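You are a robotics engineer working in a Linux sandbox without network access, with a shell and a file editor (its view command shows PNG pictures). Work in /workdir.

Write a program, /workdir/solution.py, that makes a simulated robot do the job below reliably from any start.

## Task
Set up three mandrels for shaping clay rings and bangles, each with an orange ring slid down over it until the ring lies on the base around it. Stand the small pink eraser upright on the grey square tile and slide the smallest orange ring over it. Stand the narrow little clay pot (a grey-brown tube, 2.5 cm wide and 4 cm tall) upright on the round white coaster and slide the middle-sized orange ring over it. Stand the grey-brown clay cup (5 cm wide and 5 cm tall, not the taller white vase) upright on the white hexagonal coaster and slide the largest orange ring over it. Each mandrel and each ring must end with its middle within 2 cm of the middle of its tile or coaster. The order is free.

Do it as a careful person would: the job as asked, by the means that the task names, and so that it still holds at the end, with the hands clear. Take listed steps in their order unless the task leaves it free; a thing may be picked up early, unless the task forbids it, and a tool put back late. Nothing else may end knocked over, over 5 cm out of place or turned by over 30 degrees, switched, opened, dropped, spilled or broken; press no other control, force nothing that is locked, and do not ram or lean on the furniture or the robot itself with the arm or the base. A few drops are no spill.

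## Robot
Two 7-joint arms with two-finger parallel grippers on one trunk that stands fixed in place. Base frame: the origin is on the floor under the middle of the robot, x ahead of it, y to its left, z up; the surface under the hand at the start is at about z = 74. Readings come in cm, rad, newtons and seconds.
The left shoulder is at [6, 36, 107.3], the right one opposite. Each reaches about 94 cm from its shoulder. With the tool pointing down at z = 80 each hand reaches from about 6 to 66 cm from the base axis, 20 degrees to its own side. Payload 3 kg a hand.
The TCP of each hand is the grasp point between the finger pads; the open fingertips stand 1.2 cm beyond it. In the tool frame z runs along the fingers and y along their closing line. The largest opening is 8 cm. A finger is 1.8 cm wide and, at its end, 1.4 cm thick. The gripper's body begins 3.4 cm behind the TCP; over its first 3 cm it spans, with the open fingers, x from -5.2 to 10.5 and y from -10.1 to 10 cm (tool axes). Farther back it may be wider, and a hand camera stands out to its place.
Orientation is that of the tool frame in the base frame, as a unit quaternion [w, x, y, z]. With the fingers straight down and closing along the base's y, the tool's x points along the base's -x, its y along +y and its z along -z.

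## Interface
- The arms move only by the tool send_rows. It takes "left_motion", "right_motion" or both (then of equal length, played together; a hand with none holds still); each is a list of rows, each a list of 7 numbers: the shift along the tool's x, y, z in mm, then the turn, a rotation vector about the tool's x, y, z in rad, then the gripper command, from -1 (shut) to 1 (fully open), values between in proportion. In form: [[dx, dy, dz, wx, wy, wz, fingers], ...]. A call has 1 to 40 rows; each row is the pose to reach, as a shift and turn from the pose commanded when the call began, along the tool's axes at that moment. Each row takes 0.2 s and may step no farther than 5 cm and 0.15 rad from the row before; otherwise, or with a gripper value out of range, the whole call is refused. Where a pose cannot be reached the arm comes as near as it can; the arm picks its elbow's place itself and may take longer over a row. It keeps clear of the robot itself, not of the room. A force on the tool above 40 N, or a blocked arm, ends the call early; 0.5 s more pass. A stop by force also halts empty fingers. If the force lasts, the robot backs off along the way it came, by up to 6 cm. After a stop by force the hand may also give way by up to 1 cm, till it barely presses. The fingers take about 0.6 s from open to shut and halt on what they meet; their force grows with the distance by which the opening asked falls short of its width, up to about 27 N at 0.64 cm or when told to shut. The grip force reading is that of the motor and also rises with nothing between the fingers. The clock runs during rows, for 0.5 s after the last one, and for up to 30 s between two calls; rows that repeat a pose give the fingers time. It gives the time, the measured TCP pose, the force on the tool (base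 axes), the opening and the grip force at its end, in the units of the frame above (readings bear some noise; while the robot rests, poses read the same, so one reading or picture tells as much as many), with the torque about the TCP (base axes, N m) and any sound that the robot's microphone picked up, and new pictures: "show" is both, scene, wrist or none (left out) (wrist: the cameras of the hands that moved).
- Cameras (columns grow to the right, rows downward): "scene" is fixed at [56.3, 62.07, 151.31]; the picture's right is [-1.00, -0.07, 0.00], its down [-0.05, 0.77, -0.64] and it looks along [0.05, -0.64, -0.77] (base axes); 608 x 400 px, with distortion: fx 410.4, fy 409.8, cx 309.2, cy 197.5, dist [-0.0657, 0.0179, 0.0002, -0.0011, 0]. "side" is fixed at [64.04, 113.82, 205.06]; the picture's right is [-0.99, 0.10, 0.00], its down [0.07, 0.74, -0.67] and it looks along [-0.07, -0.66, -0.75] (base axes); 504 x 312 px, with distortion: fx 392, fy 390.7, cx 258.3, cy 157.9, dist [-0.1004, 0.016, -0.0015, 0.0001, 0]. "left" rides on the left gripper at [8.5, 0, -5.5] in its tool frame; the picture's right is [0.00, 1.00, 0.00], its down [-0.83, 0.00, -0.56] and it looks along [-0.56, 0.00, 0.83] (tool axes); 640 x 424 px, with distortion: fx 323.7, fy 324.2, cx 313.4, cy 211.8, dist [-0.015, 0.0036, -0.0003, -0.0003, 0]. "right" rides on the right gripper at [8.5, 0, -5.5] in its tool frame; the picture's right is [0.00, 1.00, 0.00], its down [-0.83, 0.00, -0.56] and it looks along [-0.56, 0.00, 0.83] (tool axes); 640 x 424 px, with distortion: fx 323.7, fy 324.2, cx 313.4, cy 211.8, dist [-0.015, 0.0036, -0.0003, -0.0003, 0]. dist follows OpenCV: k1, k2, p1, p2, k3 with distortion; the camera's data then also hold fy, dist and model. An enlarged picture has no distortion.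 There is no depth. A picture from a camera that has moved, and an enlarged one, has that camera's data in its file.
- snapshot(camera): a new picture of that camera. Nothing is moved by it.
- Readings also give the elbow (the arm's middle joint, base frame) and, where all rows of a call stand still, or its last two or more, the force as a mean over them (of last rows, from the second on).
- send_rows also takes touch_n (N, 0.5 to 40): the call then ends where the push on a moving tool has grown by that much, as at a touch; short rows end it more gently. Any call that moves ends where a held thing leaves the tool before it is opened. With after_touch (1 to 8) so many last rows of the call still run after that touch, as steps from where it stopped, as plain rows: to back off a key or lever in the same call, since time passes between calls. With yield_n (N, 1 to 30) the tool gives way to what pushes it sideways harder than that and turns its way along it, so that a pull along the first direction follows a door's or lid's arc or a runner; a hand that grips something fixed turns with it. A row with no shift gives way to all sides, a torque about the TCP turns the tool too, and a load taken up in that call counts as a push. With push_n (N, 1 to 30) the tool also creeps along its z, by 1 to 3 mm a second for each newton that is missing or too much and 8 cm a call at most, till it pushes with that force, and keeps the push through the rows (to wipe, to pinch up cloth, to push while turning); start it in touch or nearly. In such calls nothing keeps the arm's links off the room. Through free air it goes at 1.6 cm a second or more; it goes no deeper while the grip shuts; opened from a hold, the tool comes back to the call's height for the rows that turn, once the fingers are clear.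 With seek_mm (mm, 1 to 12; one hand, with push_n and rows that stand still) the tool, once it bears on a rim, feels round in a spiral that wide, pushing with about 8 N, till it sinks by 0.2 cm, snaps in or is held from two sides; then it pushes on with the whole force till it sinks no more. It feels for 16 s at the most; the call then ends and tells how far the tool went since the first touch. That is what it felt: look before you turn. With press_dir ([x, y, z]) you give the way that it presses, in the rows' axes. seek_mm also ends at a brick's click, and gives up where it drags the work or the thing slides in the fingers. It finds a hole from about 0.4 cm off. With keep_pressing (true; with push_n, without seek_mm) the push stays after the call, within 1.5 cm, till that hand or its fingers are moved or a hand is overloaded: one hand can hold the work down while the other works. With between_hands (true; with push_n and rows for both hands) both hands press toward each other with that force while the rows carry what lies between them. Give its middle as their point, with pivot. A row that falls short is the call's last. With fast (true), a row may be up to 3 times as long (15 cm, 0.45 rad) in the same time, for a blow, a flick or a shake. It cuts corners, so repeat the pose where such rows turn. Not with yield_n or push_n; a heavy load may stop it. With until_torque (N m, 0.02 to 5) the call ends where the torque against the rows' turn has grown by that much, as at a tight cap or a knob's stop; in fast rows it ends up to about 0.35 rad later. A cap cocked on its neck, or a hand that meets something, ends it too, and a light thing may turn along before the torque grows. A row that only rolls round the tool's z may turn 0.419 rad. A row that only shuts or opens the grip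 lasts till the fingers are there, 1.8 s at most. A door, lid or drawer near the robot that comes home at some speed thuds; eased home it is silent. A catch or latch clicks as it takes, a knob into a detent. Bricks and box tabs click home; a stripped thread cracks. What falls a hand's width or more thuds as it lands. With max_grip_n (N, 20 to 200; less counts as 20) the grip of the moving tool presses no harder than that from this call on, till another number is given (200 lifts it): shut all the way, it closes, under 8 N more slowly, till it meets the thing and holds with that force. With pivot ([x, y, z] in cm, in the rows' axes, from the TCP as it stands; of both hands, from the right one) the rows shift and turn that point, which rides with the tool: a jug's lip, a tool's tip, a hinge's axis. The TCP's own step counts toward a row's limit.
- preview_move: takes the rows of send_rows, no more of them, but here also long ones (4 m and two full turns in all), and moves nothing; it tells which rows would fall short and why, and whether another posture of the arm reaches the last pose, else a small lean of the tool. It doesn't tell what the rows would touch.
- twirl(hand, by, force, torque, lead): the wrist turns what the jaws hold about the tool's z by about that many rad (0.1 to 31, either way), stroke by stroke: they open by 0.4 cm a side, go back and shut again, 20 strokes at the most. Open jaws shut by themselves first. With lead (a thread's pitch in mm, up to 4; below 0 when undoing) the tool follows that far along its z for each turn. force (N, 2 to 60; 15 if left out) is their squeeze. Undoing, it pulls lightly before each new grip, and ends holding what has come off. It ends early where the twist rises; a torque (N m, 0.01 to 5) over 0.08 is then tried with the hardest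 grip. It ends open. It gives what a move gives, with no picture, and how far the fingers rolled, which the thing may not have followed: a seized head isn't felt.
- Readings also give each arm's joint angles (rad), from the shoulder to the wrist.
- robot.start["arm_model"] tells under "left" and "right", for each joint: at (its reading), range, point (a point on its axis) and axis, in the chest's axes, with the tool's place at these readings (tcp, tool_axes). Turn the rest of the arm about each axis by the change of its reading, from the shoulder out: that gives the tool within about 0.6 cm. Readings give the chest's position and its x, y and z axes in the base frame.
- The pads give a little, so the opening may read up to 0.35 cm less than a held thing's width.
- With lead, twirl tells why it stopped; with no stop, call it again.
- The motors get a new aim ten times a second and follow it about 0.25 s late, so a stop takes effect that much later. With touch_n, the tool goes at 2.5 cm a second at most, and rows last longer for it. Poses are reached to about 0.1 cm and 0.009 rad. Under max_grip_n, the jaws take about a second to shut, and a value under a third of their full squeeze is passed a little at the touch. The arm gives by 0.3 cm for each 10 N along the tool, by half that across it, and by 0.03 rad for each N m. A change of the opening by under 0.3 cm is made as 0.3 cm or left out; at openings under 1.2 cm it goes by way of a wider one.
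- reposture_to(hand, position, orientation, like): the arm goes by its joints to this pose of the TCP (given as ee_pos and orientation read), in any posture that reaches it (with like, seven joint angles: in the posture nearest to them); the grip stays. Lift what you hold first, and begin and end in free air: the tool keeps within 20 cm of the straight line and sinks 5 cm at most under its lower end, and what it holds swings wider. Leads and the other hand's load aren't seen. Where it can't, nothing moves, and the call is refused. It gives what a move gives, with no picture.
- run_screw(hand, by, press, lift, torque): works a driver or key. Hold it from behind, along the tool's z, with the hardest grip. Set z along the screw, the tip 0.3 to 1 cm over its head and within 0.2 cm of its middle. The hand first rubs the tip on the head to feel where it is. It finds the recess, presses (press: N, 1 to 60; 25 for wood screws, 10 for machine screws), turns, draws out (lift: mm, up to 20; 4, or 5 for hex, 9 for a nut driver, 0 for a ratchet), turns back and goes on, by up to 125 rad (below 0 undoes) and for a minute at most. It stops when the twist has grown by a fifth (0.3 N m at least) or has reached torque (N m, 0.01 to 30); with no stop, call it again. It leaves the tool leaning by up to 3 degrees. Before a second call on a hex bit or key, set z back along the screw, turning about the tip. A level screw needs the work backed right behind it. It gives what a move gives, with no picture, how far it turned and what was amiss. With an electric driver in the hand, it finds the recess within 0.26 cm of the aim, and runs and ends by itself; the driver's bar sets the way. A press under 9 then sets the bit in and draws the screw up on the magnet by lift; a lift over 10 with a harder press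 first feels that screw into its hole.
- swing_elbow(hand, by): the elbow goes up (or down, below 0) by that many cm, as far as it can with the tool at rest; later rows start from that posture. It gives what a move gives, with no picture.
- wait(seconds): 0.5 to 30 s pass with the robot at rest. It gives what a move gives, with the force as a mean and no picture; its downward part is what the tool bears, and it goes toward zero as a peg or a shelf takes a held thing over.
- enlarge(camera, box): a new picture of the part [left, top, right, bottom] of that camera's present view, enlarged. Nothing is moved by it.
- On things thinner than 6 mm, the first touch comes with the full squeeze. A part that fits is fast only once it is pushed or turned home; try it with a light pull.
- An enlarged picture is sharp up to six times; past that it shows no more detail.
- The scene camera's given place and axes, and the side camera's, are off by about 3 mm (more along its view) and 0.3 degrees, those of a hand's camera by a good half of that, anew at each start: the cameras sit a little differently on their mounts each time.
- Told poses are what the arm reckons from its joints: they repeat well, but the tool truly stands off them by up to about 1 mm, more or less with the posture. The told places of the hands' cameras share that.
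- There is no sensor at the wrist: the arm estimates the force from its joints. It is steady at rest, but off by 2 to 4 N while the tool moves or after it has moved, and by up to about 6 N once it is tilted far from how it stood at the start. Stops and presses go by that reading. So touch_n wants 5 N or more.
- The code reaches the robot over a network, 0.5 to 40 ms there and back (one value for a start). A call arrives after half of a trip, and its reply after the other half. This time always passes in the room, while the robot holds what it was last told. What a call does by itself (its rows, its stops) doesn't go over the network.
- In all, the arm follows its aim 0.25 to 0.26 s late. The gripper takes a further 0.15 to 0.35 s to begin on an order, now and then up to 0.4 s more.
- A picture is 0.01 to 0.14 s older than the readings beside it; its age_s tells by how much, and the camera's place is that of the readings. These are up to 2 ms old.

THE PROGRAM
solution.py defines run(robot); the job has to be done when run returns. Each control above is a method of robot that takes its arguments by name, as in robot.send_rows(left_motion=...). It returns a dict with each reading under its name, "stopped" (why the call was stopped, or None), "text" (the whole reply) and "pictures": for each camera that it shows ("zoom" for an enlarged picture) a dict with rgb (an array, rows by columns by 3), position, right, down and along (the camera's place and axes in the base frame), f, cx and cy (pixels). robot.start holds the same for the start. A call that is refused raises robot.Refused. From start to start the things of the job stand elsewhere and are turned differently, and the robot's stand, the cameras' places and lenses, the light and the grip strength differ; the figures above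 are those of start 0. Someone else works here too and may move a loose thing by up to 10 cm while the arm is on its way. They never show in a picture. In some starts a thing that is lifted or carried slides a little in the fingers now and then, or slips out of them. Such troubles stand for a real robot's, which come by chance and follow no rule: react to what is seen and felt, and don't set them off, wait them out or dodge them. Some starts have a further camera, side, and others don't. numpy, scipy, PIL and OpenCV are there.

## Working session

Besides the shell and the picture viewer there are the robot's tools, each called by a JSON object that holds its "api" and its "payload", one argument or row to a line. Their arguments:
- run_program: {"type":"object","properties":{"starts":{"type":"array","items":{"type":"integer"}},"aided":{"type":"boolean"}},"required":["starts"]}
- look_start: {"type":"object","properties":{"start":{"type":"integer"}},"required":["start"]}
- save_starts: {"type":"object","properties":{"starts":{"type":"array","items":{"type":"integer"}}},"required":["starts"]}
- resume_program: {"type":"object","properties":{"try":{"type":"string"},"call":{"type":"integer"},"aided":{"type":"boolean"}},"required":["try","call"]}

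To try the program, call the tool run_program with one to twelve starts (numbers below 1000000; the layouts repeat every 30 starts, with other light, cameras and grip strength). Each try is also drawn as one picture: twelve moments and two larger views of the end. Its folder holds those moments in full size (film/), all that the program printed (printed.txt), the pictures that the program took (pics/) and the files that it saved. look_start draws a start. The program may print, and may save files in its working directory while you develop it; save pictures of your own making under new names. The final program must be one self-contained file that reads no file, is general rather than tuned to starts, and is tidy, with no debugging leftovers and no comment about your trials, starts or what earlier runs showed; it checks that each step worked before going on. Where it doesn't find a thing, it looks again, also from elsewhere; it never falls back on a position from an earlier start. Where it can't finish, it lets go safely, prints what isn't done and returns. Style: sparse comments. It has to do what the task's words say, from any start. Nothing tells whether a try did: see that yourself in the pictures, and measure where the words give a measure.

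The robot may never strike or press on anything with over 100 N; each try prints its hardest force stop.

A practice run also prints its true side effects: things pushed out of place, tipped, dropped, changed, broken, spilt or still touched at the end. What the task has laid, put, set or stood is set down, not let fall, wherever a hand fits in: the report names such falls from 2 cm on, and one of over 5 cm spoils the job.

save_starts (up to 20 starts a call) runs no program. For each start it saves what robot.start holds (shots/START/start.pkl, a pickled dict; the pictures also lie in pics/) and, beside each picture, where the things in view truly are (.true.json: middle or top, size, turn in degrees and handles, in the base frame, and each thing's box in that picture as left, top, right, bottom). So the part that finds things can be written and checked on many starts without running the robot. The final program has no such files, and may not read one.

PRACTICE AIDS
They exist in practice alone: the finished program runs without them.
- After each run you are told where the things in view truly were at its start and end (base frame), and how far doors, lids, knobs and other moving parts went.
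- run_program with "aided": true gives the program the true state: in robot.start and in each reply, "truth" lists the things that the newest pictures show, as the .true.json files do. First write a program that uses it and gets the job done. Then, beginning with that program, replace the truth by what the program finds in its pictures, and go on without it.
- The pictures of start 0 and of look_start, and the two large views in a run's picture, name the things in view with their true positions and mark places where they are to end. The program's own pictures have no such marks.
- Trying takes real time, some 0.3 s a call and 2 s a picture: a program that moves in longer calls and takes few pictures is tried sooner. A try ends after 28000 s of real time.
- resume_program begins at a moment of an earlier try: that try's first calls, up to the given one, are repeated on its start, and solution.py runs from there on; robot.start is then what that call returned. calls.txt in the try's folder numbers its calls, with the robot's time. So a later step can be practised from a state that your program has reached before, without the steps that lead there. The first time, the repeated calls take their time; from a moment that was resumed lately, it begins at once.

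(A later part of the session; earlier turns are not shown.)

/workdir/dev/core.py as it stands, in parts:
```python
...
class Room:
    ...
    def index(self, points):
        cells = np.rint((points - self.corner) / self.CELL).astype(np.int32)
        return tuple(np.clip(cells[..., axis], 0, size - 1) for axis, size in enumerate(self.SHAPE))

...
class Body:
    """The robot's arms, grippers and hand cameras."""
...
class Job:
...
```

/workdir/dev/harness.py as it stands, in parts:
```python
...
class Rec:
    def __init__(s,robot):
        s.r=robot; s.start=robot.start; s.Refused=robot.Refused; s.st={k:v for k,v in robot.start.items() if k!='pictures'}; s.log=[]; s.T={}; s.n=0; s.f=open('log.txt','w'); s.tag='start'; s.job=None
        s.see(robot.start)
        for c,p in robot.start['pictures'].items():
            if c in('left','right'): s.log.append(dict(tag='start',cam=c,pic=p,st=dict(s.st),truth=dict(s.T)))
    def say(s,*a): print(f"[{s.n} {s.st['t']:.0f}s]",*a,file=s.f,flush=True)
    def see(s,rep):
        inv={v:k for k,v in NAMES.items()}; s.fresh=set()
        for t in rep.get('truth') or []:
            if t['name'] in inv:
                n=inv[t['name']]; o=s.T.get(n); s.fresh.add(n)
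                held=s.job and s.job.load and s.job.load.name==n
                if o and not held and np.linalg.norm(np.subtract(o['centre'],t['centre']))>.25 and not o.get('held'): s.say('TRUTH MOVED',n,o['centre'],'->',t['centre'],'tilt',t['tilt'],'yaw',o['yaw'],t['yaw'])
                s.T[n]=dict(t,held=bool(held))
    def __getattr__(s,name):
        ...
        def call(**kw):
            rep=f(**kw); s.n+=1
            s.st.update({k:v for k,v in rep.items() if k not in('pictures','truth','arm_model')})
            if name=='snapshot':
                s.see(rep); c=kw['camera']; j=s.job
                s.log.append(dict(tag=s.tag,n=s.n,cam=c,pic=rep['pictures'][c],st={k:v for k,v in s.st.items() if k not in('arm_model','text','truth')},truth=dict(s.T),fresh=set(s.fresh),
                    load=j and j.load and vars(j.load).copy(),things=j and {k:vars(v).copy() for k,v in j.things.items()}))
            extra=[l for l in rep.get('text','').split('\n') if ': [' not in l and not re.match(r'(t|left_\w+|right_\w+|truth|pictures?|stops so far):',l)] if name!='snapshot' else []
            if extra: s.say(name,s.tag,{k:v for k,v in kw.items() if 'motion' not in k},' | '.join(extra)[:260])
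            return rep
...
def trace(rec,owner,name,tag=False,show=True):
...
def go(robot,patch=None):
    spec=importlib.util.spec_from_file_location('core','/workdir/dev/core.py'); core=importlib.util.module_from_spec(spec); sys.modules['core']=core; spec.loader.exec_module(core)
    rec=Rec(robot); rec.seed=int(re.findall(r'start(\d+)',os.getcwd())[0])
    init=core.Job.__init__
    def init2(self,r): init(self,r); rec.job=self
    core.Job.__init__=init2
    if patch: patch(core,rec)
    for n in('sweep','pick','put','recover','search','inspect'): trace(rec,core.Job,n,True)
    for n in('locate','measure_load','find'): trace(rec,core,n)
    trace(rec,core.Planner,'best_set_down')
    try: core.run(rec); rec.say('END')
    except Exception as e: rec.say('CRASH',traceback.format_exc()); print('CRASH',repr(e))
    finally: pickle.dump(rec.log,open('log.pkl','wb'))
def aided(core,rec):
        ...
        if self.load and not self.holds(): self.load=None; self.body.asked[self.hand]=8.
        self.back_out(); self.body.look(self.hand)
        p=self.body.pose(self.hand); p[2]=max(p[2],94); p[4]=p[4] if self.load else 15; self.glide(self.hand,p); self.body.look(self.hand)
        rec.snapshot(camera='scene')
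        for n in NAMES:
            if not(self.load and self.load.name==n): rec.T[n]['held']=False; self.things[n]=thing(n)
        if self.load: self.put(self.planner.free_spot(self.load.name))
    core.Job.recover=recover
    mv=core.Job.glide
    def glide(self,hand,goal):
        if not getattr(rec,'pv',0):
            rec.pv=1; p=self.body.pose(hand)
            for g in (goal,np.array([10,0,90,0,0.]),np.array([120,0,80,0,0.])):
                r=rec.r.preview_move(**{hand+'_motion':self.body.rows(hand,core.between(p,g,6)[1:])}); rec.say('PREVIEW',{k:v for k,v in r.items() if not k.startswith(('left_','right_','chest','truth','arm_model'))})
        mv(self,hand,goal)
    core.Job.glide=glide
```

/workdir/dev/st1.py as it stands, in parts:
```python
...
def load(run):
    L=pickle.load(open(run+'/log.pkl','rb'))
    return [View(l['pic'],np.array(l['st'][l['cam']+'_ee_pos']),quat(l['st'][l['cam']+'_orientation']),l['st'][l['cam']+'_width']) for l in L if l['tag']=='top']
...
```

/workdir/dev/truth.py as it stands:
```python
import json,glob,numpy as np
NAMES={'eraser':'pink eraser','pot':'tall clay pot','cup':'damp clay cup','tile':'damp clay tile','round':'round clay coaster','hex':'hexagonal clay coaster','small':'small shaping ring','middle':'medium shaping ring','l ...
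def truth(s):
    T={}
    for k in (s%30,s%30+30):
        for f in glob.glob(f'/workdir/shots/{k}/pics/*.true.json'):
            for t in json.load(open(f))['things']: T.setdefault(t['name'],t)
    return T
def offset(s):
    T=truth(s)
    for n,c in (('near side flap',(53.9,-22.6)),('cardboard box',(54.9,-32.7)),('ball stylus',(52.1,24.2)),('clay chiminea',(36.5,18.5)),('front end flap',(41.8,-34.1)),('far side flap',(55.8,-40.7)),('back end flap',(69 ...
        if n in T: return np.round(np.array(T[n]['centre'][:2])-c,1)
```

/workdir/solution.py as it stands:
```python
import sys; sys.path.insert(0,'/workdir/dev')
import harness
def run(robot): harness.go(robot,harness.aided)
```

{"api": "run_program", "payload": {
  "starts": [102,67,68,71,77,85,112,133],
  "aided": true
}}

```text
start 102: the program ran to its end; ended at 229 s after 125 calls; force stops 0; side effects: none; picture: runs/010_start102/film.png
truly, at the start (base frame, cm): pink eraser middle [31.1, -29.1, 75.2], turned 36.0 degrees; damp clay tile middle [58.5, -17.7, 74.3], turned 127.0 degrees; small shaping ring middle [61.0, 10.0, 75.0], turned -90.0 degrees; tall clay pot middle [32.2, 9.0, 76.1], turned -90.0 degrees; round clay coaster middle [48.0, 0.5, 74.3], turned -90.0 degrees; medium shaping ring middle [61.0, 18.0, 75.0], turned -90.0 degrees; damp clay cup middle [26.0, -11.0, 76.6], turned -90.0 degrees; hexagonal clay coaster middle [45.3, -16.8, 74.3], turned 76.0 degrees; large shaping ring middle [60.5, 25.9, 75.0], turned 168.0 degrees; back end flap middle [64.2, -31.1, 88.3], turned to 48.0 degrees (shut -90.0, open 48.0); near side flap middle [48.9, -22.6, 87.1], turned to 78.0 degrees (shut -90.0, open 78.0); packing paper middle [58.7, -34.2, 81.2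], its own corners [[58.0, -28.4, 74.4], [56.1, -37.9, 74.4], [56.1, -38.0, 85.9], [58.5, -28.2, 86.8]], 11% lying open; far side flap middle [50.8, -40.7, 89.4], turned to 26.0 degrees (shut -90.0, open 26.0); cardboard box middle [49.9, -32.7, 80.2], turned -84.0 degrees; clay pack middle [51.1, -32.5, 77.4], turned -83.0 degrees; front end flap middle [36.8, -34.1, 89.2], turned to 22.0 degrees (shut -90.0, open 22.0)
truly, at the end (base frame, cm): pink eraser middle [31.1, -29.1, 75.2], turned 36.0 degrees; damp clay tile middle [58.5, -17.7, 74.3], turned 127.0 degrees; small shaping ring middle [61.0, 10.0, 75.0], turned -90.0 degrees; tall clay pot middle [48.0, 0.5, 76.7], turned -99.0 degrees; round clay coaster middle [48.0, 0.5, 74.3], turned -90.0 degrees; medium shaping ring middle [48.0, 0.4, 75.7], turned -110.0 degrees; damp clay cup middle [45.3, -16.5, 77.2], turned -50.0 degrees; hexagonal clay coaster middle [45.3, -16.8, 74.3], turned 76.0 degrees; large shaping ring middle [45.3, -16.4, 75.7], turned 28.0 degrees; front end flap middle [36.8, -34.1, 89.2], turned to 22.0 degrees (shut -90.0, open 22.0); round sponge middle [27.1, -19.7, 76.6]; near side flap middle [48.9, -22.6, 87.1], turned to 78.0 degrees (shut -90.0, open 78.0); yellow slip cup middle [33.5, -22.1, 75.6], turned -90.0 degrees; clay pack middle [42.8, -33.5, 77.4], turned -85.0 degrees; far side flap middle [50.8, -40.7, 89.4], turned to 26.0 degrees (shut -90.0, open 26.0); green clay shaper middle [31.1, -15.9, 74.5], turned -4.0 degrees
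truly, parts that move: back end flap turns from -90 (shut) to 48 (open) degrees: 48 at the start, 48 to 48 on the way, 48 at the end; near side flap turns from -90 (shut) to 78 (open) degrees: 78 at the start, 78 to 78 on the way, 78 at the end; far side flap turns from -90 (shut) to 26 (open) degrees: 26 at the start, 26 to 26 on the way, 26 at the end; front end flap turns from -90 (shut) to 22 (open) degrees: 22 at the start, 22 to 22 on the way, 22 at the end
TROUBLE an arm fell short
TROUBLE an arm fell short
TROUBLE an arm fell short
TROUBLE an arm fell short
TROUBLE an arm fell short
CRASH Trouble('an arm fell short')

start 67: the program ran to its end; ended at 238 s after 147 calls; force stops 0; side effects: carton near side was changed; picture: runs/010_start67/film.png
truly, at the start (base frame, cm): pink eraser middle [53.5, -33.5, 75.2], turned -33.0 degrees; damp clay tile middle [67.1, -10.3, 74.3], turned -109.0 degrees; small shaping ring middle [81.6, -8.0, 75.0], turned 130.0 degrees; tall clay pot middle [55.8, 14.6, 76.1], turned 96.0 degrees; round clay coaster middle [68.0, 5.5, 74.3], turned -90.0 degrees; medium shaping ring middle [82.4, 16.5, 75.0], turned 87.0 degrees; damp clay cup middle [42.2, -5.6, 76.5], turned -6.0 degrees; hexagonal clay coaster middle [81.4, 0.8, 74.3], turned 173.0 degrees; large shaping ring middle [81.6, 29.6, 75.0], turned -137.0 degrees; front end flap middle [56.8, -29.1, 89.2], turned to 22.0 degrees (shut -90.0, open 22.0); round sponge middle [47.1, -14.7, 76.6]; near side flap middle [68.9, -17.6, 87.1], turned to 78.0 degrees (shut -90.0, open 78.0); yellow slip cup middle [53.5, -17.1, 75.6], turned -90.0 degrees; green clay shaper middle [51.1, -10.9, 74.5], turned -4.0 degrees; clay chiminea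 middle [51.5, 23.5, 79.2], turned -106.0 degrees; ball stylus middle [67.1, 29.2, 74.5], turned -61.0 degrees
truly, at the end (base frame, cm): pink eraser middle [67.2, -10.3, 75.9], turned -150.0 degrees; damp clay tile middle [67.1, -10.3, 74.3], turned -109.0 degrees; small shaping ring middle [67.1, -10.3, 75.7], turned 101.0 degrees; tall clay pot middle [68.1, 5.5, 76.7], turned 77.0 degrees; round clay coaster middle [68.0, 5.5, 74.3], turned -90.0 degrees; medium shaping ring middle [68.2, 5.4, 75.7], turned 67.0 degrees; damp clay cup middle [81.1, 0.7, 77.2], turned 4.0 degrees; hexagonal clay coaster middle [81.4, 0.8, 74.3], turned 173.0 degrees; large shaping ring middle [81.0, 0.7, 75.7], turned -148.0 degrees; lump of soft clay middle [42.0, 68.4, 76.6]; glass jar middle [20.0, 70.0, 78.8], turned -90.0 degrees; canvas board middle [44.5, 68.0, 74.6], turned -90.0 degrees; clay roller middle [50.5, 68.0, 76.5], turned -90.0 degrees; wooden modelling spatula middle [61.5, 68.3, 74.2], turned 0.0 degrees; care card middle [61.5, 59.0, 74.0], its own corners [[54.9, 55.6, 74.0], [67.6, 54.8, 74.0], [68.1, 62.3, 74.0], [55.4, 63.2, 74.0]], 100% lying open; water bowl middle [62.5, 78.5, 76.8], turned -90.0 degrees
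truly, parts that move: front end flap turns from -90 (shut) to 22 (open) degrees: 22 at the start, 22 to 22 on the way, 22 at the end; near side flap turns from -90 (shut) to 78 (open) degrees: 78 at the start, 78 to 97.7 on the way, 97.7 at the end; far side flap turns from -90 (shut) to 26 (open) degrees: 26 at the start, 26 to 26 on the way, 26 at the end; back end flap turns from -90 (shut) to 48 (open) degrees: 48 at the start, 48 to 48 on the way, 48 at the end
TROUBLE the pink eraser is not where it was

start 68: the program ran to its end; ended at 219 s after 138 calls; force stops 0; side effects: none; picture: runs/010_start68/film.png
truly, at the start (base frame, cm): pink eraser middle [53.8, -9.3, 75.2], turned 77.0 degrees; damp clay tile middle [61.2, -2.4, 74.3], turned 4.0 degrees; small shaping ring middle [64.6, 17.9, 75.0], turned -116.0 degrees; tall clay pot middle [38.9, 20.4, 76.1], turned 71.0 degrees; round clay coaster middle [53.0, 10.5, 74.3], turned -90.0 degrees; medium shaping ring middle [66.0, 28.0, 75.0], turned -90.0 degrees; damp clay cup middle [31.0, -1.0, 76.6], turned -90.0 degrees; hexagonal clay coaster middle [63.0, 10.0, 74.3], turned -90.0 degrees; large shaping ring middle [64.0, 37.0, 75.0], turned -90.0 degrees; near side flap middle [53.9, -12.6, 87.1], turned to 78.0 degrees (shut -90.0, open 78.0); front end flap middle [41.8, -24.1, 89.2], turned to 22.0 degrees (shut -90.0, open 22.0); clay crumb middle [51.6, 0.3, 74.3], turned -50.0 degrees; clay crumb middle [51.7, 1.2, 74.2], turned -90.0 degrees; far side flap middle [55.8, -30.7, 89.4], turned to 26.0 degrees (shut -90.0, open 26.0); yellow slip cup middle [38.5, -12.1, 75.6], turned -90.0 degrees; back end flap middle [69.2, -21.1, 88.3], turned to 48.0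 degrees (shut -90.0, open 48.0)
truly, at the end (base frame, cm): pink eraser middle [61.1, -2.3, 75.9], turned 96.0 degrees; damp clay tile middle [61.2, -2.4, 74.3], turned 4.0 degrees; small shaping ring middle [61.1, -2.2, 75.7], turned 134.0 degrees; tall clay pot middle [53.0, 10.4, 76.7], turned -59.0 degrees; round clay coaster middle [53.0, 10.5, 74.3], turned -90.0 degrees; medium shaping ring middle [53.0, 10.3, 75.7], turned 130.0 degrees; damp clay cup middle [63.0, 10.0, 77.2], turned -100.0 degrees; hexagonal clay coaster middle [63.0, 10.0, 74.3], turned -90.0 degrees; large shaping ring middle [62.9, 10.0, 75.7], turned 0.0 degrees; clay roller middle [35.5, 73.0, 76.5], turned -90.0 degrees; lump of soft clay middle [27.0, 73.4, 76.6]; canvas board middle [29.5, 73.0, 74.6], turned -90.0 degrees; art brush middle [64.0, 75.6, 86.6], turned -72.0 degrees; care card middle [46.5, 64.0, 74.0], its own corners [[39.9, 60.6, 74.0], [52.6, 59.8, 74.0], [53.1, 67.3, 74.0], [40.4, 68.2, 74.0]], 100% lying open; pink sponge middle [45.0, 53.5, 75.6]; art brush middle [65.0, 76.3, 86.6], turned -40.0 degrees
truly, parts that move: near side flap turns from -90 (shut) to 78 (open) degrees: 78 at the start, 77.1 to 89.2 on the way, 77.1 at the end; front end flap turns from -90 (shut) to 22 (open) degrees: 22 at the start, 22 to 22 on the way, 22 at the end; far side flap turns from -90 (shut) to 26 (open) degrees: 26 at the start, 26 to 26 on the way, 26 at the end; back end flap turns from -90 (shut) to 48 (open) degrees: 48 at the start, 48 to 48 on the way, 48 at the end

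start 71: the program ran to its end; ended at 227 s after 142 calls; force stops 0; side effects: none; picture: runs/010_start71/film.png
truly, at the start (base frame, cm): pink eraser middle [59.2, -19.8, 75.2], turned 146.0 degrees; damp clay tile middle [67.1, -15.7, 74.3], turned -3.0 degrees; small shaping ring middle [65.1, 7.1, 75.0], turned 163.0 degrees; tall clay pot middle [41.1, 7.0, 76.1], turned 137.0 degrees; round clay coaster middle [54.4, 0.7, 74.3], turned -3.0 degrees; medium shaping ring middle [63.8, 18.9, 75.0], turned -79.0 degrees; damp clay cup middle [31.0, -11.0, 76.6], turned -90.0 degrees; hexagonal clay coaster middle [63.0, 0.0, 74.3], turned -90.0 degrees; large shaping ring middle [64.0, 27.0, 75.0], turned -90.0 degrees; near side flap middle [53.9, -22.6, 87.1], turned to 78.0 degrees (shut -90.0, open 78.0); front end flap middle [41.8, -34.1, 89.2], turned to 22.0 degrees (shut -90.0, open 22.0); far side flap middle [55.8, -40.7, 89.4], turned to 26.0 degrees (shut -90.0, open 26.0); back end flap middle [69.2, -31.0, 88.3], turned to 48.0 degrees (shut -90.0, open 48.0); cardboard box middle [54.9, -32.7, 80.2], turned -84.0 degrees; packing paper middle [63.7, -34.2, 81.2], its own corners [[63.0, -28.4, 74.4], [61.1, -37.9, 74.4], [61.1, -38.0, 85.9], [63.5, -28.2, 86.8]], 11% lying open; clay pack middle [56.1, -32.5, 77.4], turned -83.0 degrees
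truly, at the end (base frame, cm): damp clay tile middle [67.1, -15.7, 74.3], turned -3.0 degrees; small shaping ring middle [66.0, -15.7, 75.7], turned 73.0 degrees; tall clay pot middle [54.5, 0.7, 76.7], turned 117.0 degrees; round clay coaster middle [54.4, 0.7, 74.3], turned -3.0 degrees; medium shaping ring middle [54.6, 0.6, 75.7], turned 11.0 degrees; damp clay cup middle [63.1, 0.1, 77.2], turned -80.0 degrees; hexagonal clay coaster middle [63.0, 0.0, 74.3], turned -90.0 degrees; large shaping ring middle [63.1, 0.1, 75.7], turned -80.0 degrees; clay roller middle [35.5, 63.0, 76.5], turned -90.0 degrees; lump of soft clay middle [27.0, 63.5, 76.6]; art brush middle [64.0, 65.7, 86.6], turned -72.0 degrees; canvas board middle [29.5, 63.0, 74.6], turned -90.0 degrees; art brush middle [65.0, 66.3, 86.6], turned -40.0 degrees; water bowl middle [47.5, 73.5, 76.8], turned -90.0 degrees; art brush middle [64.8, 69.0, 86.4], turned 5.0 degrees; art brush middle [65.5, 68.0, 86.6], turned 8.0 degrees
truly, parts that move: near side flap turns from -90 (shut) to 78 (open) degrees: 78 at the start, 76.9 to 78 on the way, 76.9 at the end; front end flap turns from -90 (shut) to 22 (open) degrees: 22 at the start, 22 to 22 on the way, 22 at the end; far side flap turns from -90 (shut) to 26 (open) degrees: 26 at the start, 26 to 26 on the way, 26 at the end; back end flap turns from -90 (shut) to 48 (open) degrees: 48 at the start, 48 to 48 on the way, 48 at the end

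start 77: the program ran to its end; ended at 206 s after 137 calls; force stops 0; side effects: none; picture: runs/010_start77/film.png
truly, at the start (base frame, cm): pink eraser middle [55.1, -20.2, 75.2], turned 57.0 degrees; damp clay tile middle [66.4, -15.8, 74.3], turned 146.0 degrees; small shaping ring middle [68.0, 9.7, 75.0], turned 20.0 degrees; tall clay pot middle [48.9, 9.9, 76.1], turned -6.0 degrees; round clay coaster middle [58.0, 0.5, 74.3], turned -90.0 degrees; medium shaping ring middle [69.3, 18.1, 75.0], turned -130.0 degrees; damp clay cup middle [40.0, -30.9, 76.5], turned 157.0 degrees; hexagonal clay coaster middle [68.3, 2.2, 74.3], turned -3.0 degrees; large shaping ring middle [69.0, 27.0, 75.0], turned -90.0 degrees; near side flap middle [58.9, -22.6, 87.1], turned to 78.0 degrees (shut -90.0, open 78.0); far side flap middle [60.8, -40.7, 89.4], turned to 26.0 degrees (shut -90.0, open 26.0); back end flap middle [74.2, -31.1, 88.3], turned to 48.0 degrees (shut -90.0, open 48.0); front end flap middle [46.8, -34.1, 89.2], turned to 22.0 degrees (shut -90.0, open 22.0); packing paper middle [68.7, -34.2, 81.2], its own corners [[68.0, -28.4, 74.4], [66.1, -37.9, 74.4], [66.1, -38.0, 85.9], [68.5, -28.2, 86.8]], 11% lying open; clay chiminea middle [41.5, 18.5, 79.2], turned -106.0 degrees; cardboard box middle [59.9, -32.7, 80.2], turned -84.0 degrees
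truly, at the end (base frame, cm): pink eraser middle [66.3, -15.9, 75.9], turned 71.0 degrees; damp clay tile middle [66.5, -15.8, 74.3], turned 146.0 degrees; small shaping ring middle [66.4, -15.9, 75.7], turned -20.0 degrees; tall clay pot middle [57.8, 0.5, 76.7], turned -35.0 degrees; round clay coaster middle [58.0, 0.5, 74.3], turned -90.0 degrees; medium shaping ring middle [57.7, 0.5, 75.7], turned 151.0 degrees; damp clay cup middle [68.4, 2.2, 77.2], turned 118.0 degrees; hexagonal clay coaster middle [68.3, 2.2, 74.3], turned -3.0 degrees; large shaping ring middle [68.3, 2.2, 75.7], turned -90.0 degrees; canvas board middle [34.5, 63.0, 74.6], turned -90.0 degrees; water bowl middle [52.5, 73.5, 76.8], turned -90.0 degrees; wooden modelling spatula middle [51.5, 63.3, 74.2], turned 0.0 degrees; front end flap middle [46.8, -34.1, 89.2], turned to 22.0 degrees (shut -90.0, open 22.0); art brush middle [69.0, 65.6, 86.6], turned -72.0 degrees; art brush middle [70.0, 66.2, 86.6], turned -40.0 degrees; art brush middle [69.8, 69.0, 86.4], turned 5.0 degrees
truly, parts that move: near side flap turns from -90 (shut) to 78 (open) degrees: 78 at the start, 78 to 78 on the way, 78 at the end; far side flap turns from -90 (shut) to 26 (open) degrees: 26 at the start, 26 to 26 on the way, 26 at the end; back end flap turns from -90 (shut) to 48 (open) degrees: 48 at the start, 48 to 48 on the way, 48 at the end; front end flap turns from -90 (shut) to 22 (open) degrees: 22 at the start, 22 to 22 on the way, 22 at the end

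start 85: the program ran to its end; ended at 217 s after 140 calls; force stops 0; side effects: none; picture: runs/010_start85/film.png
truly, at the start (base frame, cm): pink eraser middle [72.7, -10.7, 75.2], turned -17.0 degrees; damp clay tile middle [63.9, -13.3, 74.3], turned -42.0 degrees; small shaping ring middle [68.9, -4.5, 75.0], turned -24.0 degrees; tall clay pot middle [45.3, 14.6, 76.1], turned 6.0 degrees; round clay coaster middle [58.0, 5.5, 74.3], turned -90.0 degrees; medium shaping ring middle [71.8, 21.6, 75.0], turned 14.0 degrees; damp clay cup middle [35.5, -25.4, 76.5], turned -55.0 degrees; hexagonal clay coaster middle [67.1, 4.8, 74.3], turned -3.0 degrees; large shaping ring middle [69.0, 32.0, 75.0], turned -90.0 degrees; far side flap middle [60.8, -35.7, 89.4], turned to 26.0 degrees (shut -90.0, open 26.0); back end flap middle [74.2, -26.1, 88.3], turned to 48.0 degrees (shut -90.0, open 48.0); near side flap middle [58.9, -17.6, 87.1], turned to 78.0 degrees (shut -90.0, open 78.0); front end flap middle [46.8, -29.1, 89.2], turned to 22.0 degrees (shut -90.0, open 22.0); packing paper middle [68.7, -29.2, 81.2], its own corners [[68.0, -23.4, 74.4], [66.1, -32.9, 74.4], [66.1, -33.0, 85.9], [68.5, -23.2, 86.8]], 11% lying open; cardboard box middle [59.9, -27.7, 80.2], turned -84.0 degrees; ball stylus middle [57.1, 29.2, 74.5], turned -61.0 degrees
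truly, at the end (base frame, cm): pink eraser middle [64.0, -12.1, 75.9], turned -57.0 degrees; damp clay tile middle [63.9, -13.3, 74.3], turned -42.0 degrees; small shaping ring middle [64.0, -12.3, 75.7], turned -53.0 degrees; tall clay pot middle [58.1, 5.5, 76.7], turned -14.0 degrees; round clay coaster middle [58.0, 5.5, 74.3], turned -90.0 degrees; medium shaping ring middle [58.1, 5.5, 75.7], turned -16.0 degrees; damp clay cup middle [67.2, 4.8, 77.2], turned 75.0 degrees; hexagonal clay coaster middle [67.1, 4.8, 74.3], turned -3.0 degrees; large shaping ring middle [67.2, 4.8, 75.7], turned -90.0 degrees; lump of soft clay middle [32.0, 68.4, 76.6]; clay roller middle [40.5, 68.0, 76.5], turned -90.0 degrees; canvas board middle [34.5, 68.0, 74.6], turned -90.0 degrees; wooden modelling spatula middle [51.5, 68.3, 74.2], turned 0.0 degrees; water bowl middle [52.5, 78.5, 76.8], turned -90.0 degrees; care card middle [51.5, 59.0, 74.0], its own corners [[44.9, 55.6, 74.0], [57.6, 54.8, 74.0], [58.1, 62.3, 74.0], [45.4, 63.2, 74.0]], 100% lying open; art brush middle [69.0, 70.6, 86.6], turned -72.0 degrees
truly, parts that move: far side flap turns from -90 (shut) to 26 (open) degrees: 26 at the start, 26 to 26 on the way, 26 at the end; back end flap turns from -90 (shut) to 48 (open) degrees: 48 at the start, 48 to 48 on the way, 48 at the end; near side flap turns from -90 (shut) to 78 (open) degrees: 78 at the start, 76.2 to 78 on the way, 76.2 at the end; front end flap turns from -90 (shut) to 22 (open) degrees: 22 at the start, 22 to 22 on the way, 22 at the end

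start 112: the program ran to its end; ended at 240 s after 154 calls; force stops 0; side effects: none; picture: runs/010_start112/film.png
truly, at the start (base frame, cm): pink eraser middle [54.8, -15.0, 75.2], turned -180.0 degrees; damp clay tile middle [64.6, -18.0, 74.3], turned 54.0 degrees; small shaping ring middle [68.1, 11.6, 75.0], turned 144.0 degrees; tall clay pot middle [46.9, 7.4, 76.1], turned 108.0 degrees; round clay coaster middle [58.0, 0.5, 74.3], turned -90.0 degrees; medium shaping ring middle [71.9, 19.3, 75.0], turned -167.0 degrees; damp clay cup middle [36.0, -11.0, 76.6], turned -90.0 degrees; hexagonal clay coaster middle [71.6, -4.3, 74.3], turned 88.0 degrees; large shaping ring middle [69.0, 27.0, 75.0], turned -90.0 degrees; near side flap middle [58.9, -22.6, 87.1], turned to 78.0 degrees (shut -90.0, open 78.0); front end flap middle [46.8, -34.1, 89.2], turned to 22.0 degrees (shut -90.0, open 22.0); far side flap middle [60.8, -40.7, 89.4], turned to 26.0 degrees (shut -90.0, open 26.0); back end flap middle [74.2, -31.1, 88.3], turned to 48.0 degrees (shut -90.0, open 48.0); cardboard box middle [59.9, -32.7, 80.2], turned -84.0 degrees; packing paper middle [68.7, -34.2, 81.2], its own corners [[68.0, -28.4, 74.4], [66.1, -37.9, 74.4], [66.1, -38.0, 85.9], [68.5, -28.2, 86.8]], 11% lying open; clay pack middle [61.1, -32.5, 77.4], turned -83.0 degrees
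truly, at the end (base frame, cm): pink eraser middle [64.7, -16.9, 75.9], turned 170.0 degrees; damp clay tile middle [64.6, -18.1, 74.3], turned 54.0 degrees; small shaping ring middle [64.7, -16.9, 75.7], turned 54.0 degrees; tall clay pot middle [58.0, 0.5, 76.7], turned 99.0 degrees; round clay coaster middle [58.0, 0.5, 74.3], turned -90.0 degrees; medium shaping ring middle [58.1, 0.6, 75.7], turned -177.0 degrees; damp clay cup middle [71.6, -4.2, 77.2], turned -101.0 degrees; hexagonal clay coaster middle [71.6, -4.3, 74.3], turned 88.0 degrees; large shaping ring middle [71.6, -4.1, 75.7], turned -70.0 degrees; lump of soft clay middle [32.0, 63.4, 76.6]; clay roller middle [40.5, 63.0, 76.5], turned -90.0 degrees; canvas board middle [34.5, 63.0, 74.6], turned -90.0 degrees; water bowl middle [52.5, 73.5, 76.8], turned -90.0 degrees; front end flap middle [46.8, -34.1, 89.2], turned to 22.0 degrees (shut -90.0, open 22.0); wooden modelling spatula middle [51.5, 63.3, 74.2], turned 0.0 degrees; dry clay vase middle [30.5, 88.0, 78.0], turned -90.0 degrees
truly, parts that move: near side flap turns from -90 (shut) to 78 (open) degrees: 78 at the start, 78 to 78 on the way, 78 at the end; front end flap turns from -90 (shut) to 22 (open) degrees: 22 at the start, 22 to 22 on the way, 22 at the end; far side flap turns from -90 (shut) to 26 (open) degrees: 26 at the start, 26 to 26 on the way, 26 at the end; back end flap turns from -90 (shut) to 48 (open) degrees: 48 at the start, 48 to 48 on the way, 48 at the end
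TROUBLE the hand was stopped on its way

start 133: the program ran to its end; ended at 224 s after 137 calls; force stops 0; side effects: none; picture: runs/010_start133/film.png
truly, at the start (base frame, cm): pink eraser middle [36.1, -33.4, 75.2], turned 16.0 degrees; damp clay tile middle [60.5, -16.0, 74.3], turned 80.0 degrees; small shaping ring middle [61.1, 4.0, 75.0], turned -155.0 degrees; tall clay pot middle [44.3, 6.7, 76.1], turned 173.0 degrees; round clay coaster middle [53.0, 0.5, 74.3], turned -90.0 degrees; medium shaping ring middle [67.3, 6.5, 75.0], turned 94.0 degrees; damp clay cup middle [48.8, -16.3, 76.5], turned -100.0 degrees; hexagonal clay coaster middle [66.7, -3.9, 74.3], turned 99.0 degrees; large shaping ring middle [64.7, 19.4, 75.0], turned -76.0 degrees; near side flap middle [53.9, -22.6, 87.1], turned to 78.0 degrees (shut -90.0, open 78.0); front end flap middle [41.8, -34.1, 89.2], turned to 22.0 degrees (shut -90.0, open 22.0); far side flap middle [55.8, -40.7, 89.4], turned to 26.0 degrees (shut -90.0, open 26.0); sandpaper middle [52.8, 16.9, 74.5], its own corners [[47.7, 22.5, 74.8], [49.0, 7.2, 74.0], [60.7, 12.7, 74.2], [55.3, 26.6, 75.5]], 100% lying open; steel modelling tool middle [45.6, 13.1, 74.3], turned 91.0 degrees; clay chiminea middle [36.5, 18.5, 79.2], turned -106.0 degrees; ball stylus middle [52.1, 24.2, 74.5], turned -61.0 degrees
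truly, at the end (base frame, cm): pink eraser middle [60.5, -16.0, 75.9], turned -41.0 degrees; damp clay tile middle [60.5, -16.1, 74.3], turned 80.0 degrees; small shaping ring middle [60.5, -16.1, 75.7], turned -145.0 degrees; tall clay pot middle [53.0, 0.4, 76.7], turned 163.0 degrees; round clay coaster middle [53.0, 0.5, 74.3], turned -90.0 degrees; medium shaping ring middle [53.0, 0.4, 75.7], turned 65.0 degrees; damp clay cup middle [66.8, -3.9, 77.2], turned -11.0 degrees; hexagonal clay coaster middle [66.7, -3.9, 74.3], turned 99.0 degrees; large shaping ring middle [66.7, -4.0, 75.7], turned -125.0 degrees; clay roller middle [35.5, 63.0, 76.5], turned -90.0 degrees; lump of soft clay middle [27.0, 63.4, 76.6]; art brush middle [64.0, 65.6, 86.6], turned -72.0 degrees; canvas board middle [29.5, 63.0, 74.6], turned -90.0 degrees; art brush middle [65.0, 66.3, 86.6], turned -40.0 degrees; water bowl middle [47.5, 73.5, 76.8], turned -90.0 degrees; art brush middle [64.8, 69.0, 86.4], turned 5.0 degrees
truly, parts that move: near side flap turns from -90 (shut) to 78 (open) degrees: 78 at the start, 78 to 78 on the way, 78 at the end; front end flap turns from -90 (shut) to 22 (open) degrees: 22 at the start, 22 to 22 on the way, 22 at the end; far side flap turns from -90 (shut) to 26 (open) degrees: 26 at the start, 26 to 26 on the way, 26 at the end; back end flap turns from -90 (shut) to 48 (open) degrees: 48 at the start, 48 to 48 on the way, 48 at the end
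```

```bash
cd /workdir && grep -h PREVIEW runs/010_start67/log.txt | cut -c1-900; for s in 102 67 68 71 85 112; do echo == $s; grep -E ">|MOVED|SLID|send_rows|best_set|TILT" runs/010_start$s/log.txt | grep -v -E "locate|measure_load|touch_n.: 9. stopped in row . \(.*changed by as much" | cut -c1-200 | head -24; done
```

```text
== 102
[0 0s] > sweep 65.30
[31 31s] > pick pot right [32.2, 9.0, 77.25, 50.0, 0.0] aside 0 cost 0.5
[39 64s] > put goal(round,None,[0.0, 0.0])
[39 64s]    best_set_down right -> right [47.99, 0.51, 78.0, 40.0, 0.2] aside 0 cost 0.0
[49 75s] > pick middle left [61.0, 18.0, 75.85, -20.0, 0.0] aside 0 cost 5.3
[59 102s] > put goal(round,pot,[0.0, 0.0])
[59 102s]    best_set_down left -> left [48.01, 0.43, 76.58, -40.0, -0.11] aside 0 cost 0.0
[69 115s] > pick cup left [26.07, -10.88, 78.12, -120.0, -24.0] aside 0 cost 1.4
[76 136s] > put goal(hex,None,[0.0, 0.4])
[76 136s]    best_set_down left -> left [45.25, -16.22, 78.81, -80.0, -24.14] aside 3 cost 3.7
[86 149s] > pick large left [60.41, 25.75, 76.05, 60.0, -30.0] aside 0 cost 4.5
[93 168s] > put goal(hex,cup,[0.0, 0.0])
[93 168s]    best_set_down left -> left [45.24, -16.35, 77.5, -80.0, -30.03] aside 3 cost 5.4
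[104 187s] > pick eraser left [30.95, -29.23, 75.84, -140.0, 34.0] aside 3 cost 15.0
[105 196s] send_rows pick {} left hand out of reach, approached as far as the arm can: row 14 (row 14: the arm would meet the other arm; short by 0.7 cm and 0.052 rad)
[105 196s] > recover an arm fell short
[109 198s] > pick eraser left [30.95, -29.23, 75.84, -140.0, 34.0] aside 3 cost 15.1
[110 204s] send_rows pick {} left hand out of reach, approached as far as the arm can: row 2 (row 2: the arm would meet the other arm; short by 1.0 cm and 0.087 rad)
[110 204s] > recover an arm fell short
[114 206s] > pick eraser left [30.95, -29.23, 75.84, -140.0, 34.0] aside 3 cost 15.1
[115 212s] send_rows pick {} left hand out of reach, approached as far as the arm can: row 2 (row 2: the arm would meet the other arm; short by 0.9 cm and 0.105 rad)
[115 212s] > recover an arm fell short
[119 214s] > pick eraser left [30.95, -29.23, 75.84, -140.0, 34.0] aside 3 cost 15.1
[120 221s] send_rows pick {} left hand out of reach, approached as far as the arm can: row 2 (row 2: the arm would meet the other arm; short by 0.7 cm and 0.122 rad)
== 67
[0 0s] > sweep 85.10
[31 30s] > pick pot left [55.8, 14.6, 77.25, -20.0, 0.0] aside 0 cost 0.1
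[38 60s] > put goal(round,None,[0.0, 0.0])
[38 60s]    best_set_down left -> left [67.99, 5.56, 78.0, -40.0, 0.25] aside 0 cost 0.0
[48 70s] > pick middle left [82.35, 16.52, 75.85, -20.0, -9.0] aside 0 cost 1.1
[55 83s] > put goal(round,pot,[0.0, 0.0])
[55 83s]    best_set_down left -> left [68.12, 5.45, 76.57, -40.0, -9.45] aside 0 cost 0.2
[65 96s] > pick cup left [42.12, -5.53, 78.13, -40.0, -17.0] aside 0 cost 0.5
[72 113s] > put goal(hex,None,[-0.4, -0.0])
[72 113s]    best_set_down left -> left [80.93, 0.9, 78.82, -30.0, -17.28] aside 0 cost 1.9
[82 127s] > pick large left [81.48, 29.67, 76.07, -30.0, -24.0] aside 0 cost 1.1
[89 141s] > put goal(hex,cup,[0.0, 0.0])
[89 141s]    best_set_down left -> left [81.01, 0.78, 77.51, -40.0, -24.37] aside 0 cost 3.1
[99 155s] > pick eraser right [53.33, -33.6, 75.84, 30.0, -34.0] aside 3 cost 12.3
[105 173s] TRUTH MOVED eraser [53.5, -33.5, 75.2] -> [52.6, -42.7, 75.2] tilt 0 yaw -33.0 -38.0
[105 173s] > recover the pink eraser is not where it was
[110 179s] > pick eraser right [52.52, -42.77, 75.88, 40.0, -17.0] aside 0 cost 0.8
[117 189s] > put goal(tile,None,[0.0, 0.0])
[117 189s]    best_set_down right -> right [67.1, -10.2, 76.63, -70.0, -16.91] aside 3 cost 1.9
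[120 196s] SLID eraser [0.18, 0.03, 0.08] tilt 0 width 1.43
[128 205s] > pick small right [81.51, -7.89, 75.82, -50.0, -24.0] aside 0 cost 19.2
[135 217s] > put goal(tile,eraser,[0.0, 0.0])
[135 217s]    best_set_down right -> right [67.14, -10.16, 76.47, -60.0, -24.08] aside 3 cost 3.1
== 68
[0 0s] > sweep 69.70
[31 31s] > pick eraser left [53.77, -9.13, 75.85, -80.0, -30.0] aside 3 cost 4.0
[39 63s] > put goal(tile,None,[0.0, 0.0])
[39 63s]    best_set_down left -> left [61.1, -2.19, 76.46, -60.0, -26.21] aside 0 cost 1.6
[41 66s] SLID eraser [0.02, -0.03, 0.05] tilt 4 width 1.5
[43 68s] SLID eraser [0.04, -0.08, 0.03] tilt 4 width 1.5
[46 71s] SLID eraser [0.05, -0.04, 0.04] tilt 4 width 1.5
[49 74s] > pick small left [64.56, 17.86, 75.85, 40.0, -9.0] aside 0 cost 1.0
[56 86s] > put goal(tile,eraser,[0.0, 0.0])
[56 86s]    best_set_down left -> left [61.15, -2.21, 76.57, -70.0, -9.03] aside 0 cost 0.5
[66 99s] > pick pot left [38.9, 20.35, 77.25, 90.0, -9.0] aside 0 cost 1.5
[73 112s] > put goal(round,None,[0.0, 0.0])
[73 112s]    best_set_down left -> left [52.99, 10.58, 77.91, -40.0, -9.08] aside 0 cost 0.1
[83 125s] > pick middle left [65.89, 27.87, 75.8, 50.0, -30.0] aside 5 cost 9.9
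[90 140s] > put goal(round,pot,[0.0, 0.0])
[90 140s]    best_set_down left -> left [52.97, 10.61, 76.55, -90.0, -29.96] aside 0 cost 1.6
[101 157s] > pick cup left [31.0, -1.0, 78.15, -30.0, 0.0] aside 0 cost 0.2
[108 168s] > put goal(hex,None,[0.0, 0.0])
[108 168s]    best_set_down left -> left [63.02, 9.96, 78.89, -40.0, 0.0] aside 0 cost 0.0
[118 181s] > pick large left [64.0, 37.0, 76.1, -130.0, 0.0] aside 0 cost 2.4
[125 193s] > put goal(hex,cup,[0.0, 0.0])
[125 193s]    best_set_down left -> left [62.84, 10.06, 76.81, -40.0, -0.1] aside 0 cost 0.0
== 71
[0 0s] > sweep 70.30
[31 31s] > pick eraser left [59.17, -19.61, 75.84, -80.0, -34.0] aside 5 cost 7.5
[39 65s] > put goal(tile,None,[-1.2, -0.0])
[39 65s]    best_set_down left -> left [65.79, -15.52, 76.57, -50.0, -34.03] aside 5 cost 4.7
[49 78s] > pick small right [64.93, 7.0, 75.79, 210.0, 34.0] aside 0 cost 3.1
[59 101s] > put goal(tile,eraser,[0.0, 0.0])
[59 101s]    best_set_down right -> right [65.82, -15.47, 76.43, 120.0, 33.75] aside 3 cost 5.5
[69 115s] > pick pot right [41.1, 7.0, 77.25, 60.0, 0.0] aside 0 cost 0.1
[76 126s] > put goal(round,None,[0.0, 0.0])
[76 126s]    best_set_down right -> right [54.42, 0.75, 77.92, 40.0, -0.06] aside 0 cost 0.0
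[86 137s] > pick middle left [63.8, 18.9, 75.85, -130.0, 0.0] aside 0 cost 0.7
[96 158s] > put goal(round,pot,[0.0, 0.0])
[96 158s]    best_set_down left -> left [54.47, 0.66, 76.53, -40.0, 0.05] aside 0 cost 0.0
[106 173s] > pick cup left [31.0, -11.0, 78.15, -50.0, 0.0] aside 0 cost 0.3
[113 183s] > put goal(hex,None,[0.0, 0.0])
[113 183s]    best_set_down left -> left [63.02, 0.06, 78.88, -40.0, 0.05] aside 0 cost 0.0
[123 196s] > pick large left [64.0, 27.0, 76.1, -50.0, 0.0] aside 0 cost 0.3
[130 206s] > put goal(hex,cup,[0.0, 0.0])
[130 206s]    best_set_down left -> left [63.09, 0.11, 76.82, -40.0, 0.15] aside 0 cost 0.0
== 85
[0 0s] > sweep 75.10
[31 30s] > pick eraser left [72.55, -10.57, 75.84, -40.0, -34.0] aside 5 cost 11.0
[39 64s] > put goal(tile,None,[0.0, 1.2])
[39 64s]    best_set_down left -> left [63.84, -11.86, 76.45, -80.0, -34.04] aside 3 cost 2.9
[49 77s] > pick small left [68.79, -4.37, 75.8, -50.0, -30.0] aside 0 cost 4.1
[56 87s] > put goal(tile,eraser,[0.0, 0.0])
[56 87s]    best_set_down left -> left [63.89, -11.86, 76.61, -80.0, -34.13] aside 3 cost 6.1
[58 90s] SLID small [0.03, 0.02, -0.03] tilt 4 width 3.31
[60 93s] SLID small [-0.0, -0.05, -0.07] tilt 4 width 3.31
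[63 96s] SLID small [-0.04, 0.01, 0.0] tilt 4 width 3.31
[66 100s] > pick pot left [45.3, 14.6, 77.25, -20.0, 0.0] aside 0 cost 0.2
[73 110s] > put goal(round,None,[0.0, 0.0])
[73 110s]    best_set_down left -> left [58.0, 5.56, 77.97, -40.0, 0.36] aside 0 cost 0.0
[83 121s] > pick middle left [71.8, 21.6, 75.85, -10.0, 0.0] aside 0 cost 0.3
[90 131s] > put goal(round,pot,[0.0, 0.0])
[90 131s]    best_set_down left -> left [58.08, 5.52, 76.55, -40.0, 0.04] aside 0 cost 0.0
[100 144s] > pick cup right [35.57, -25.39, 78.14, 10.0, 12.0] aside 0 cost 2.8
[108 162s] > put goal(hex,None,[0.0, 0.0])
[108 162s]    best_set_down right -> right [67.03, 4.79, 78.85, 140.0, 11.78] aside 0 cost 0.7
[119 177s] > pick large left [69.0, 32.0, 76.1, -40.0, 0.0] aside 0 cost 0.1
[128 196s] > put goal(hex,cup,[0.0, 0.0])
[128 196s]    best_set_down left -> left [67.12, 4.78, 76.84, -40.0, 0.11] aside 0 cost 0.0
== 112
[0 0s] > sweep 74.90
[31 32s] > pick eraser left [54.74, -14.84, 75.85, -70.0, -30.0] aside 0 cost 2.7
[39 64s] > put goal(tile,None,[0.0, 1.2])
[39 64s]    best_set_down left -> left [64.49, -16.61, 76.44, -80.0, -29.98] aside 3 cost 3.8
[49 76s] > pick small left [67.91, 11.57, 75.79, 10.0, -34.0] aside 0 cost 2.9
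[56 88s] > put goal(tile,eraser,[0.0, 0.0])
[56 88s]    best_set_down left -> left [64.62, -16.63, 76.47, -80.0, -33.95] aside 3 cost 4.9
[66 102s] > pick pot left [46.9, 7.4, 77.25, -30.0, 0.0] aside 0 cost 0.1
[73 113s] > put goal(round,None,[0.0, 0.0])
[73 113s]    best_set_down left -> left [57.97, 0.56, 77.96, -40.0, 0.25] aside 0 cost 0.0
[83 124s] > pick middle left [71.85, 19.33, 75.85, -30.0, -9.0] aside 0 cost 2.6
[90 134s] > put goal(round,pot,[0.0, 0.0])
[90 134s]    best_set_down left -> left [57.96, 0.51, 76.6, -40.0, -9.26] aside 0 cost 0.1
[100 148s] > pick cup left [35.96, -10.96, 78.15, -40.0, -9.0] aside 0 cost 0.3
[107 158s] > put goal(hex,None,[0.0, 0.0])
[107 158s]    best_set_down left -> left [71.41, -4.36, 78.77, -20.0, -8.78] aside 0 cost 0.4
[108 160s] send_rows put {} stopped in row 7 (left hand): the held thing left the tool; the commanded pose is now the measured one
[108 160s] > recover the hand was stopped on its way
[112 163s] > pick cup right [42.1, -8.7, 78.15, 40.0, 0.0] aside 0 cost 0.1
[122 184s] > put goal(hex,None,[0.0, 0.0])
[122 184s]    best_set_down right -> right [71.56, -4.26, 78.86, 10.0, 0.07] aside 0 cost 0.3
[132 196s] > pick large left [68.96, 27.04, 76.1, -40.0, -9.0] aside 0 cost 0.3
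[142 218s] > put goal(hex,cup,[0.0, 0.0])
[142 218s]    best_set_down left -> left [71.61, -4.25, 76.99, -20.0, -9.19] aside 0 cost 0.6
```

View /workdir/runs/010_start67/film.png

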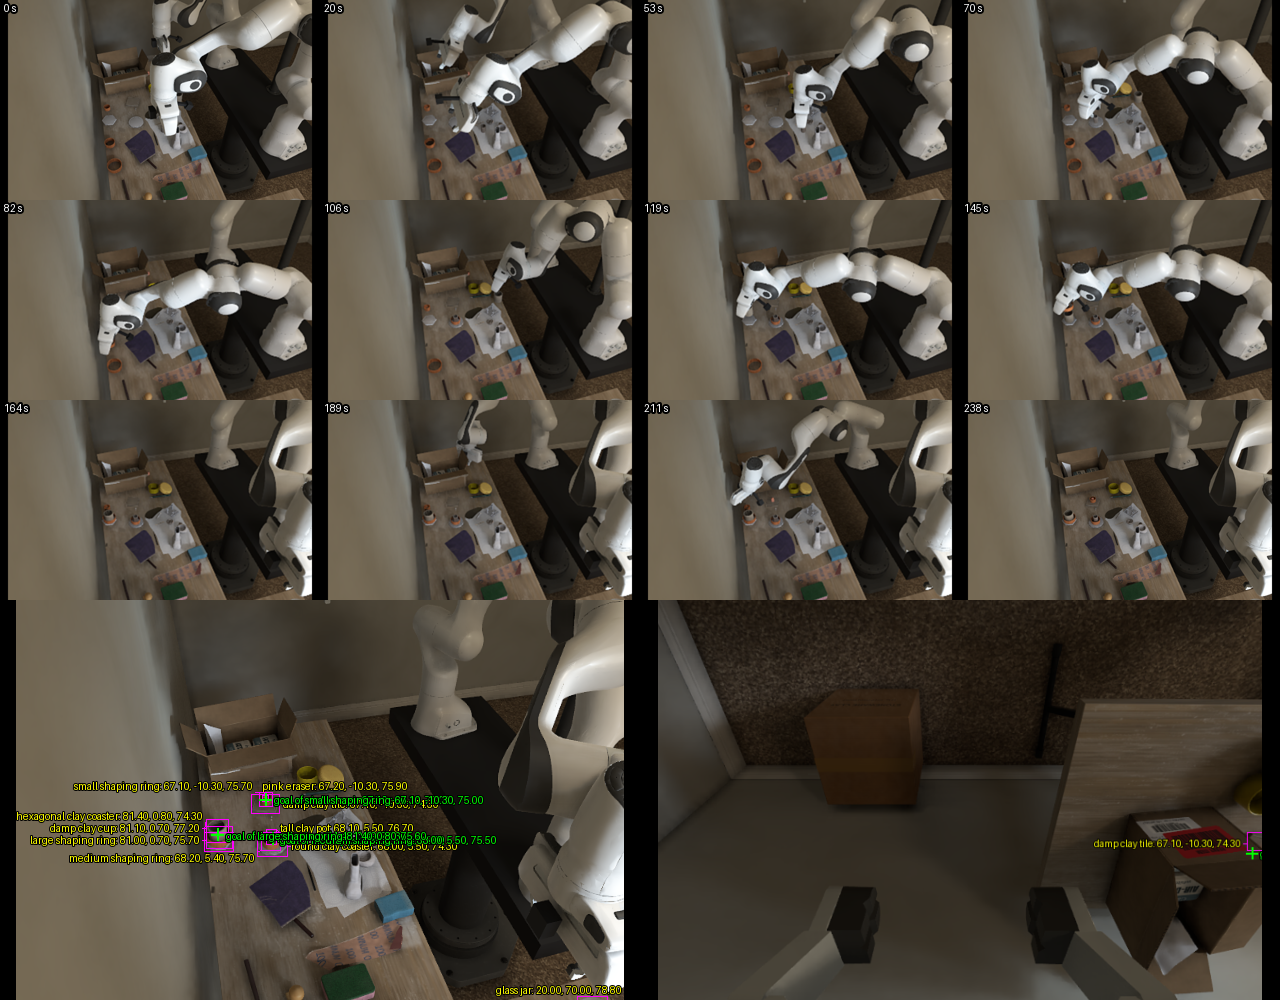

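```bash
cd /workdir && python3 - <<'E'
import json,glob
for t in json.load(open(glob.glob('shots/8/pics/*scene.true.json')[0]))['things']:
    if 'near side' in t['name']: print(t)
f='dev/harness.py'; s=open(f).read()
s=s.replace("""            if t['name'] in inv:
""","""            if 'flap' in t['name']:
                a=[v for k,v in t.items() if k in('angle','joint','opened','open_deg','value')] or [t['centre'][2],t['tilt']]
                old=s.flaps.get(t['name'])
                if old is not None and old!=a: s.say('FLAP',t['name'],old,a,s.tag,*[(h,s.st[h+'_ee_pos'],s.st[h+'_joint angles']) for h in('left','right') if abs(s.st[h+'_ee_pos'][1])<55])
                s.flaps[t['name']]=a
            if t['name'] in inv:
""")
s=s.replace("s.tag='start'; s.job=None","s.tag='start'; s.job=None; s.flaps={}; s.moves=[]")
s=s.replace("""            if name=='snapshot':
                s.see(rep)""","""            s.moves.append((s.n,name,s.tag,{k:v for k,v in s.st.items() if k.startswith(('left_','right_'))},kw))
            if name=='send_rows' and kw.get('show'): s.see(rep)
            if name=='snapshot':
                s.see(rep)""")
s=s.replace("finally: pickle.dump(rec.log,open('log.pkl','wb'))","finally: pickle.dump(rec.log,open('log.pkl','wb')); pickle.dump(rec.moves,open('moves.pkl','wb'))")
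i=s.index("    mv=core.Job.glide")
s=s[:i]+'''def watch(core,rec):
    aided(core,rec)
    send=core.Body.send
    def chunked(self,paths,**guard):
        c=np.array([53.9,-22.6])+offset(rec.seed)
        if len(paths)==2 or rec.tag not in('pick','put'): return send(self,paths,**guard)
        (h,P),=paths.items()
        if not((P[:,1]<c[1]+14)&(P[:,2]<100)).any() or len(P)==3: return send(self,paths,**guard)
        for i in range(0,len(P),3):
            near=((P[i:i+3,1]<c[1]+14)&(P[i:i+3,2]<100)).any()
            r=send(self,{h:P[i:i+3]},**guard,**(dict(show='scene') if near else {}))
            if r: return r
    core.Body.send=chunked
    trace(rec,core.Job,'glide')
    if rec.seed in(67,):
        r=rec.r.preview_move(left_motion=[[0,0,-10,0,0,0,1],[0,0,900,0,0,0,1]]); rec.say('PREVIEW',{k:v for k,v in r.items() if not k.startswith(('left_','right_','chest','truth','arm_model'))})
        r=rec.r.preview_move(left_motion=[[0,0,-10,0,0,0,1]]); rec.say('PREVIEW',{k:v for k,v in r.items() if not k.startswith(('left_','right_','chest','truth','arm_model'))})
'''
open(f,'w').write(s)
E
sed -i 's/harness.aided/harness.watch/' solution.py; cat solution.py
```

```text
{'name': 'near side flap', 'centre': [53.9, -12.6, 87.1], 'handles': [[53.5, -10.4, 87.6]], 'moves': 'turns', 'axis': [-0.99, -0.11, 0.0], 'pivot': [54.1, -16.0, 86.4], 'now': 78.0, 'shut_open': [-90.0, 78.0], 'box': [398, 110, 426, 125]}
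import sys; sys.path.insert(0,'/workdir/dev')
import harness
def run(robot): harness.go(robot,harness.watch)
```

```bash
cd /workdir && sed -i "s/a=\[v for k,v in t.items() if k in('angle','joint','opened','open_deg','value')\] or \[t\['centre'\]\[2\],t\['tilt'\]\]/a=t['now']/" dev/harness.py && grep -n "t\['now'\]" dev/harness.py
```

```text
15:                a=t['now']
```

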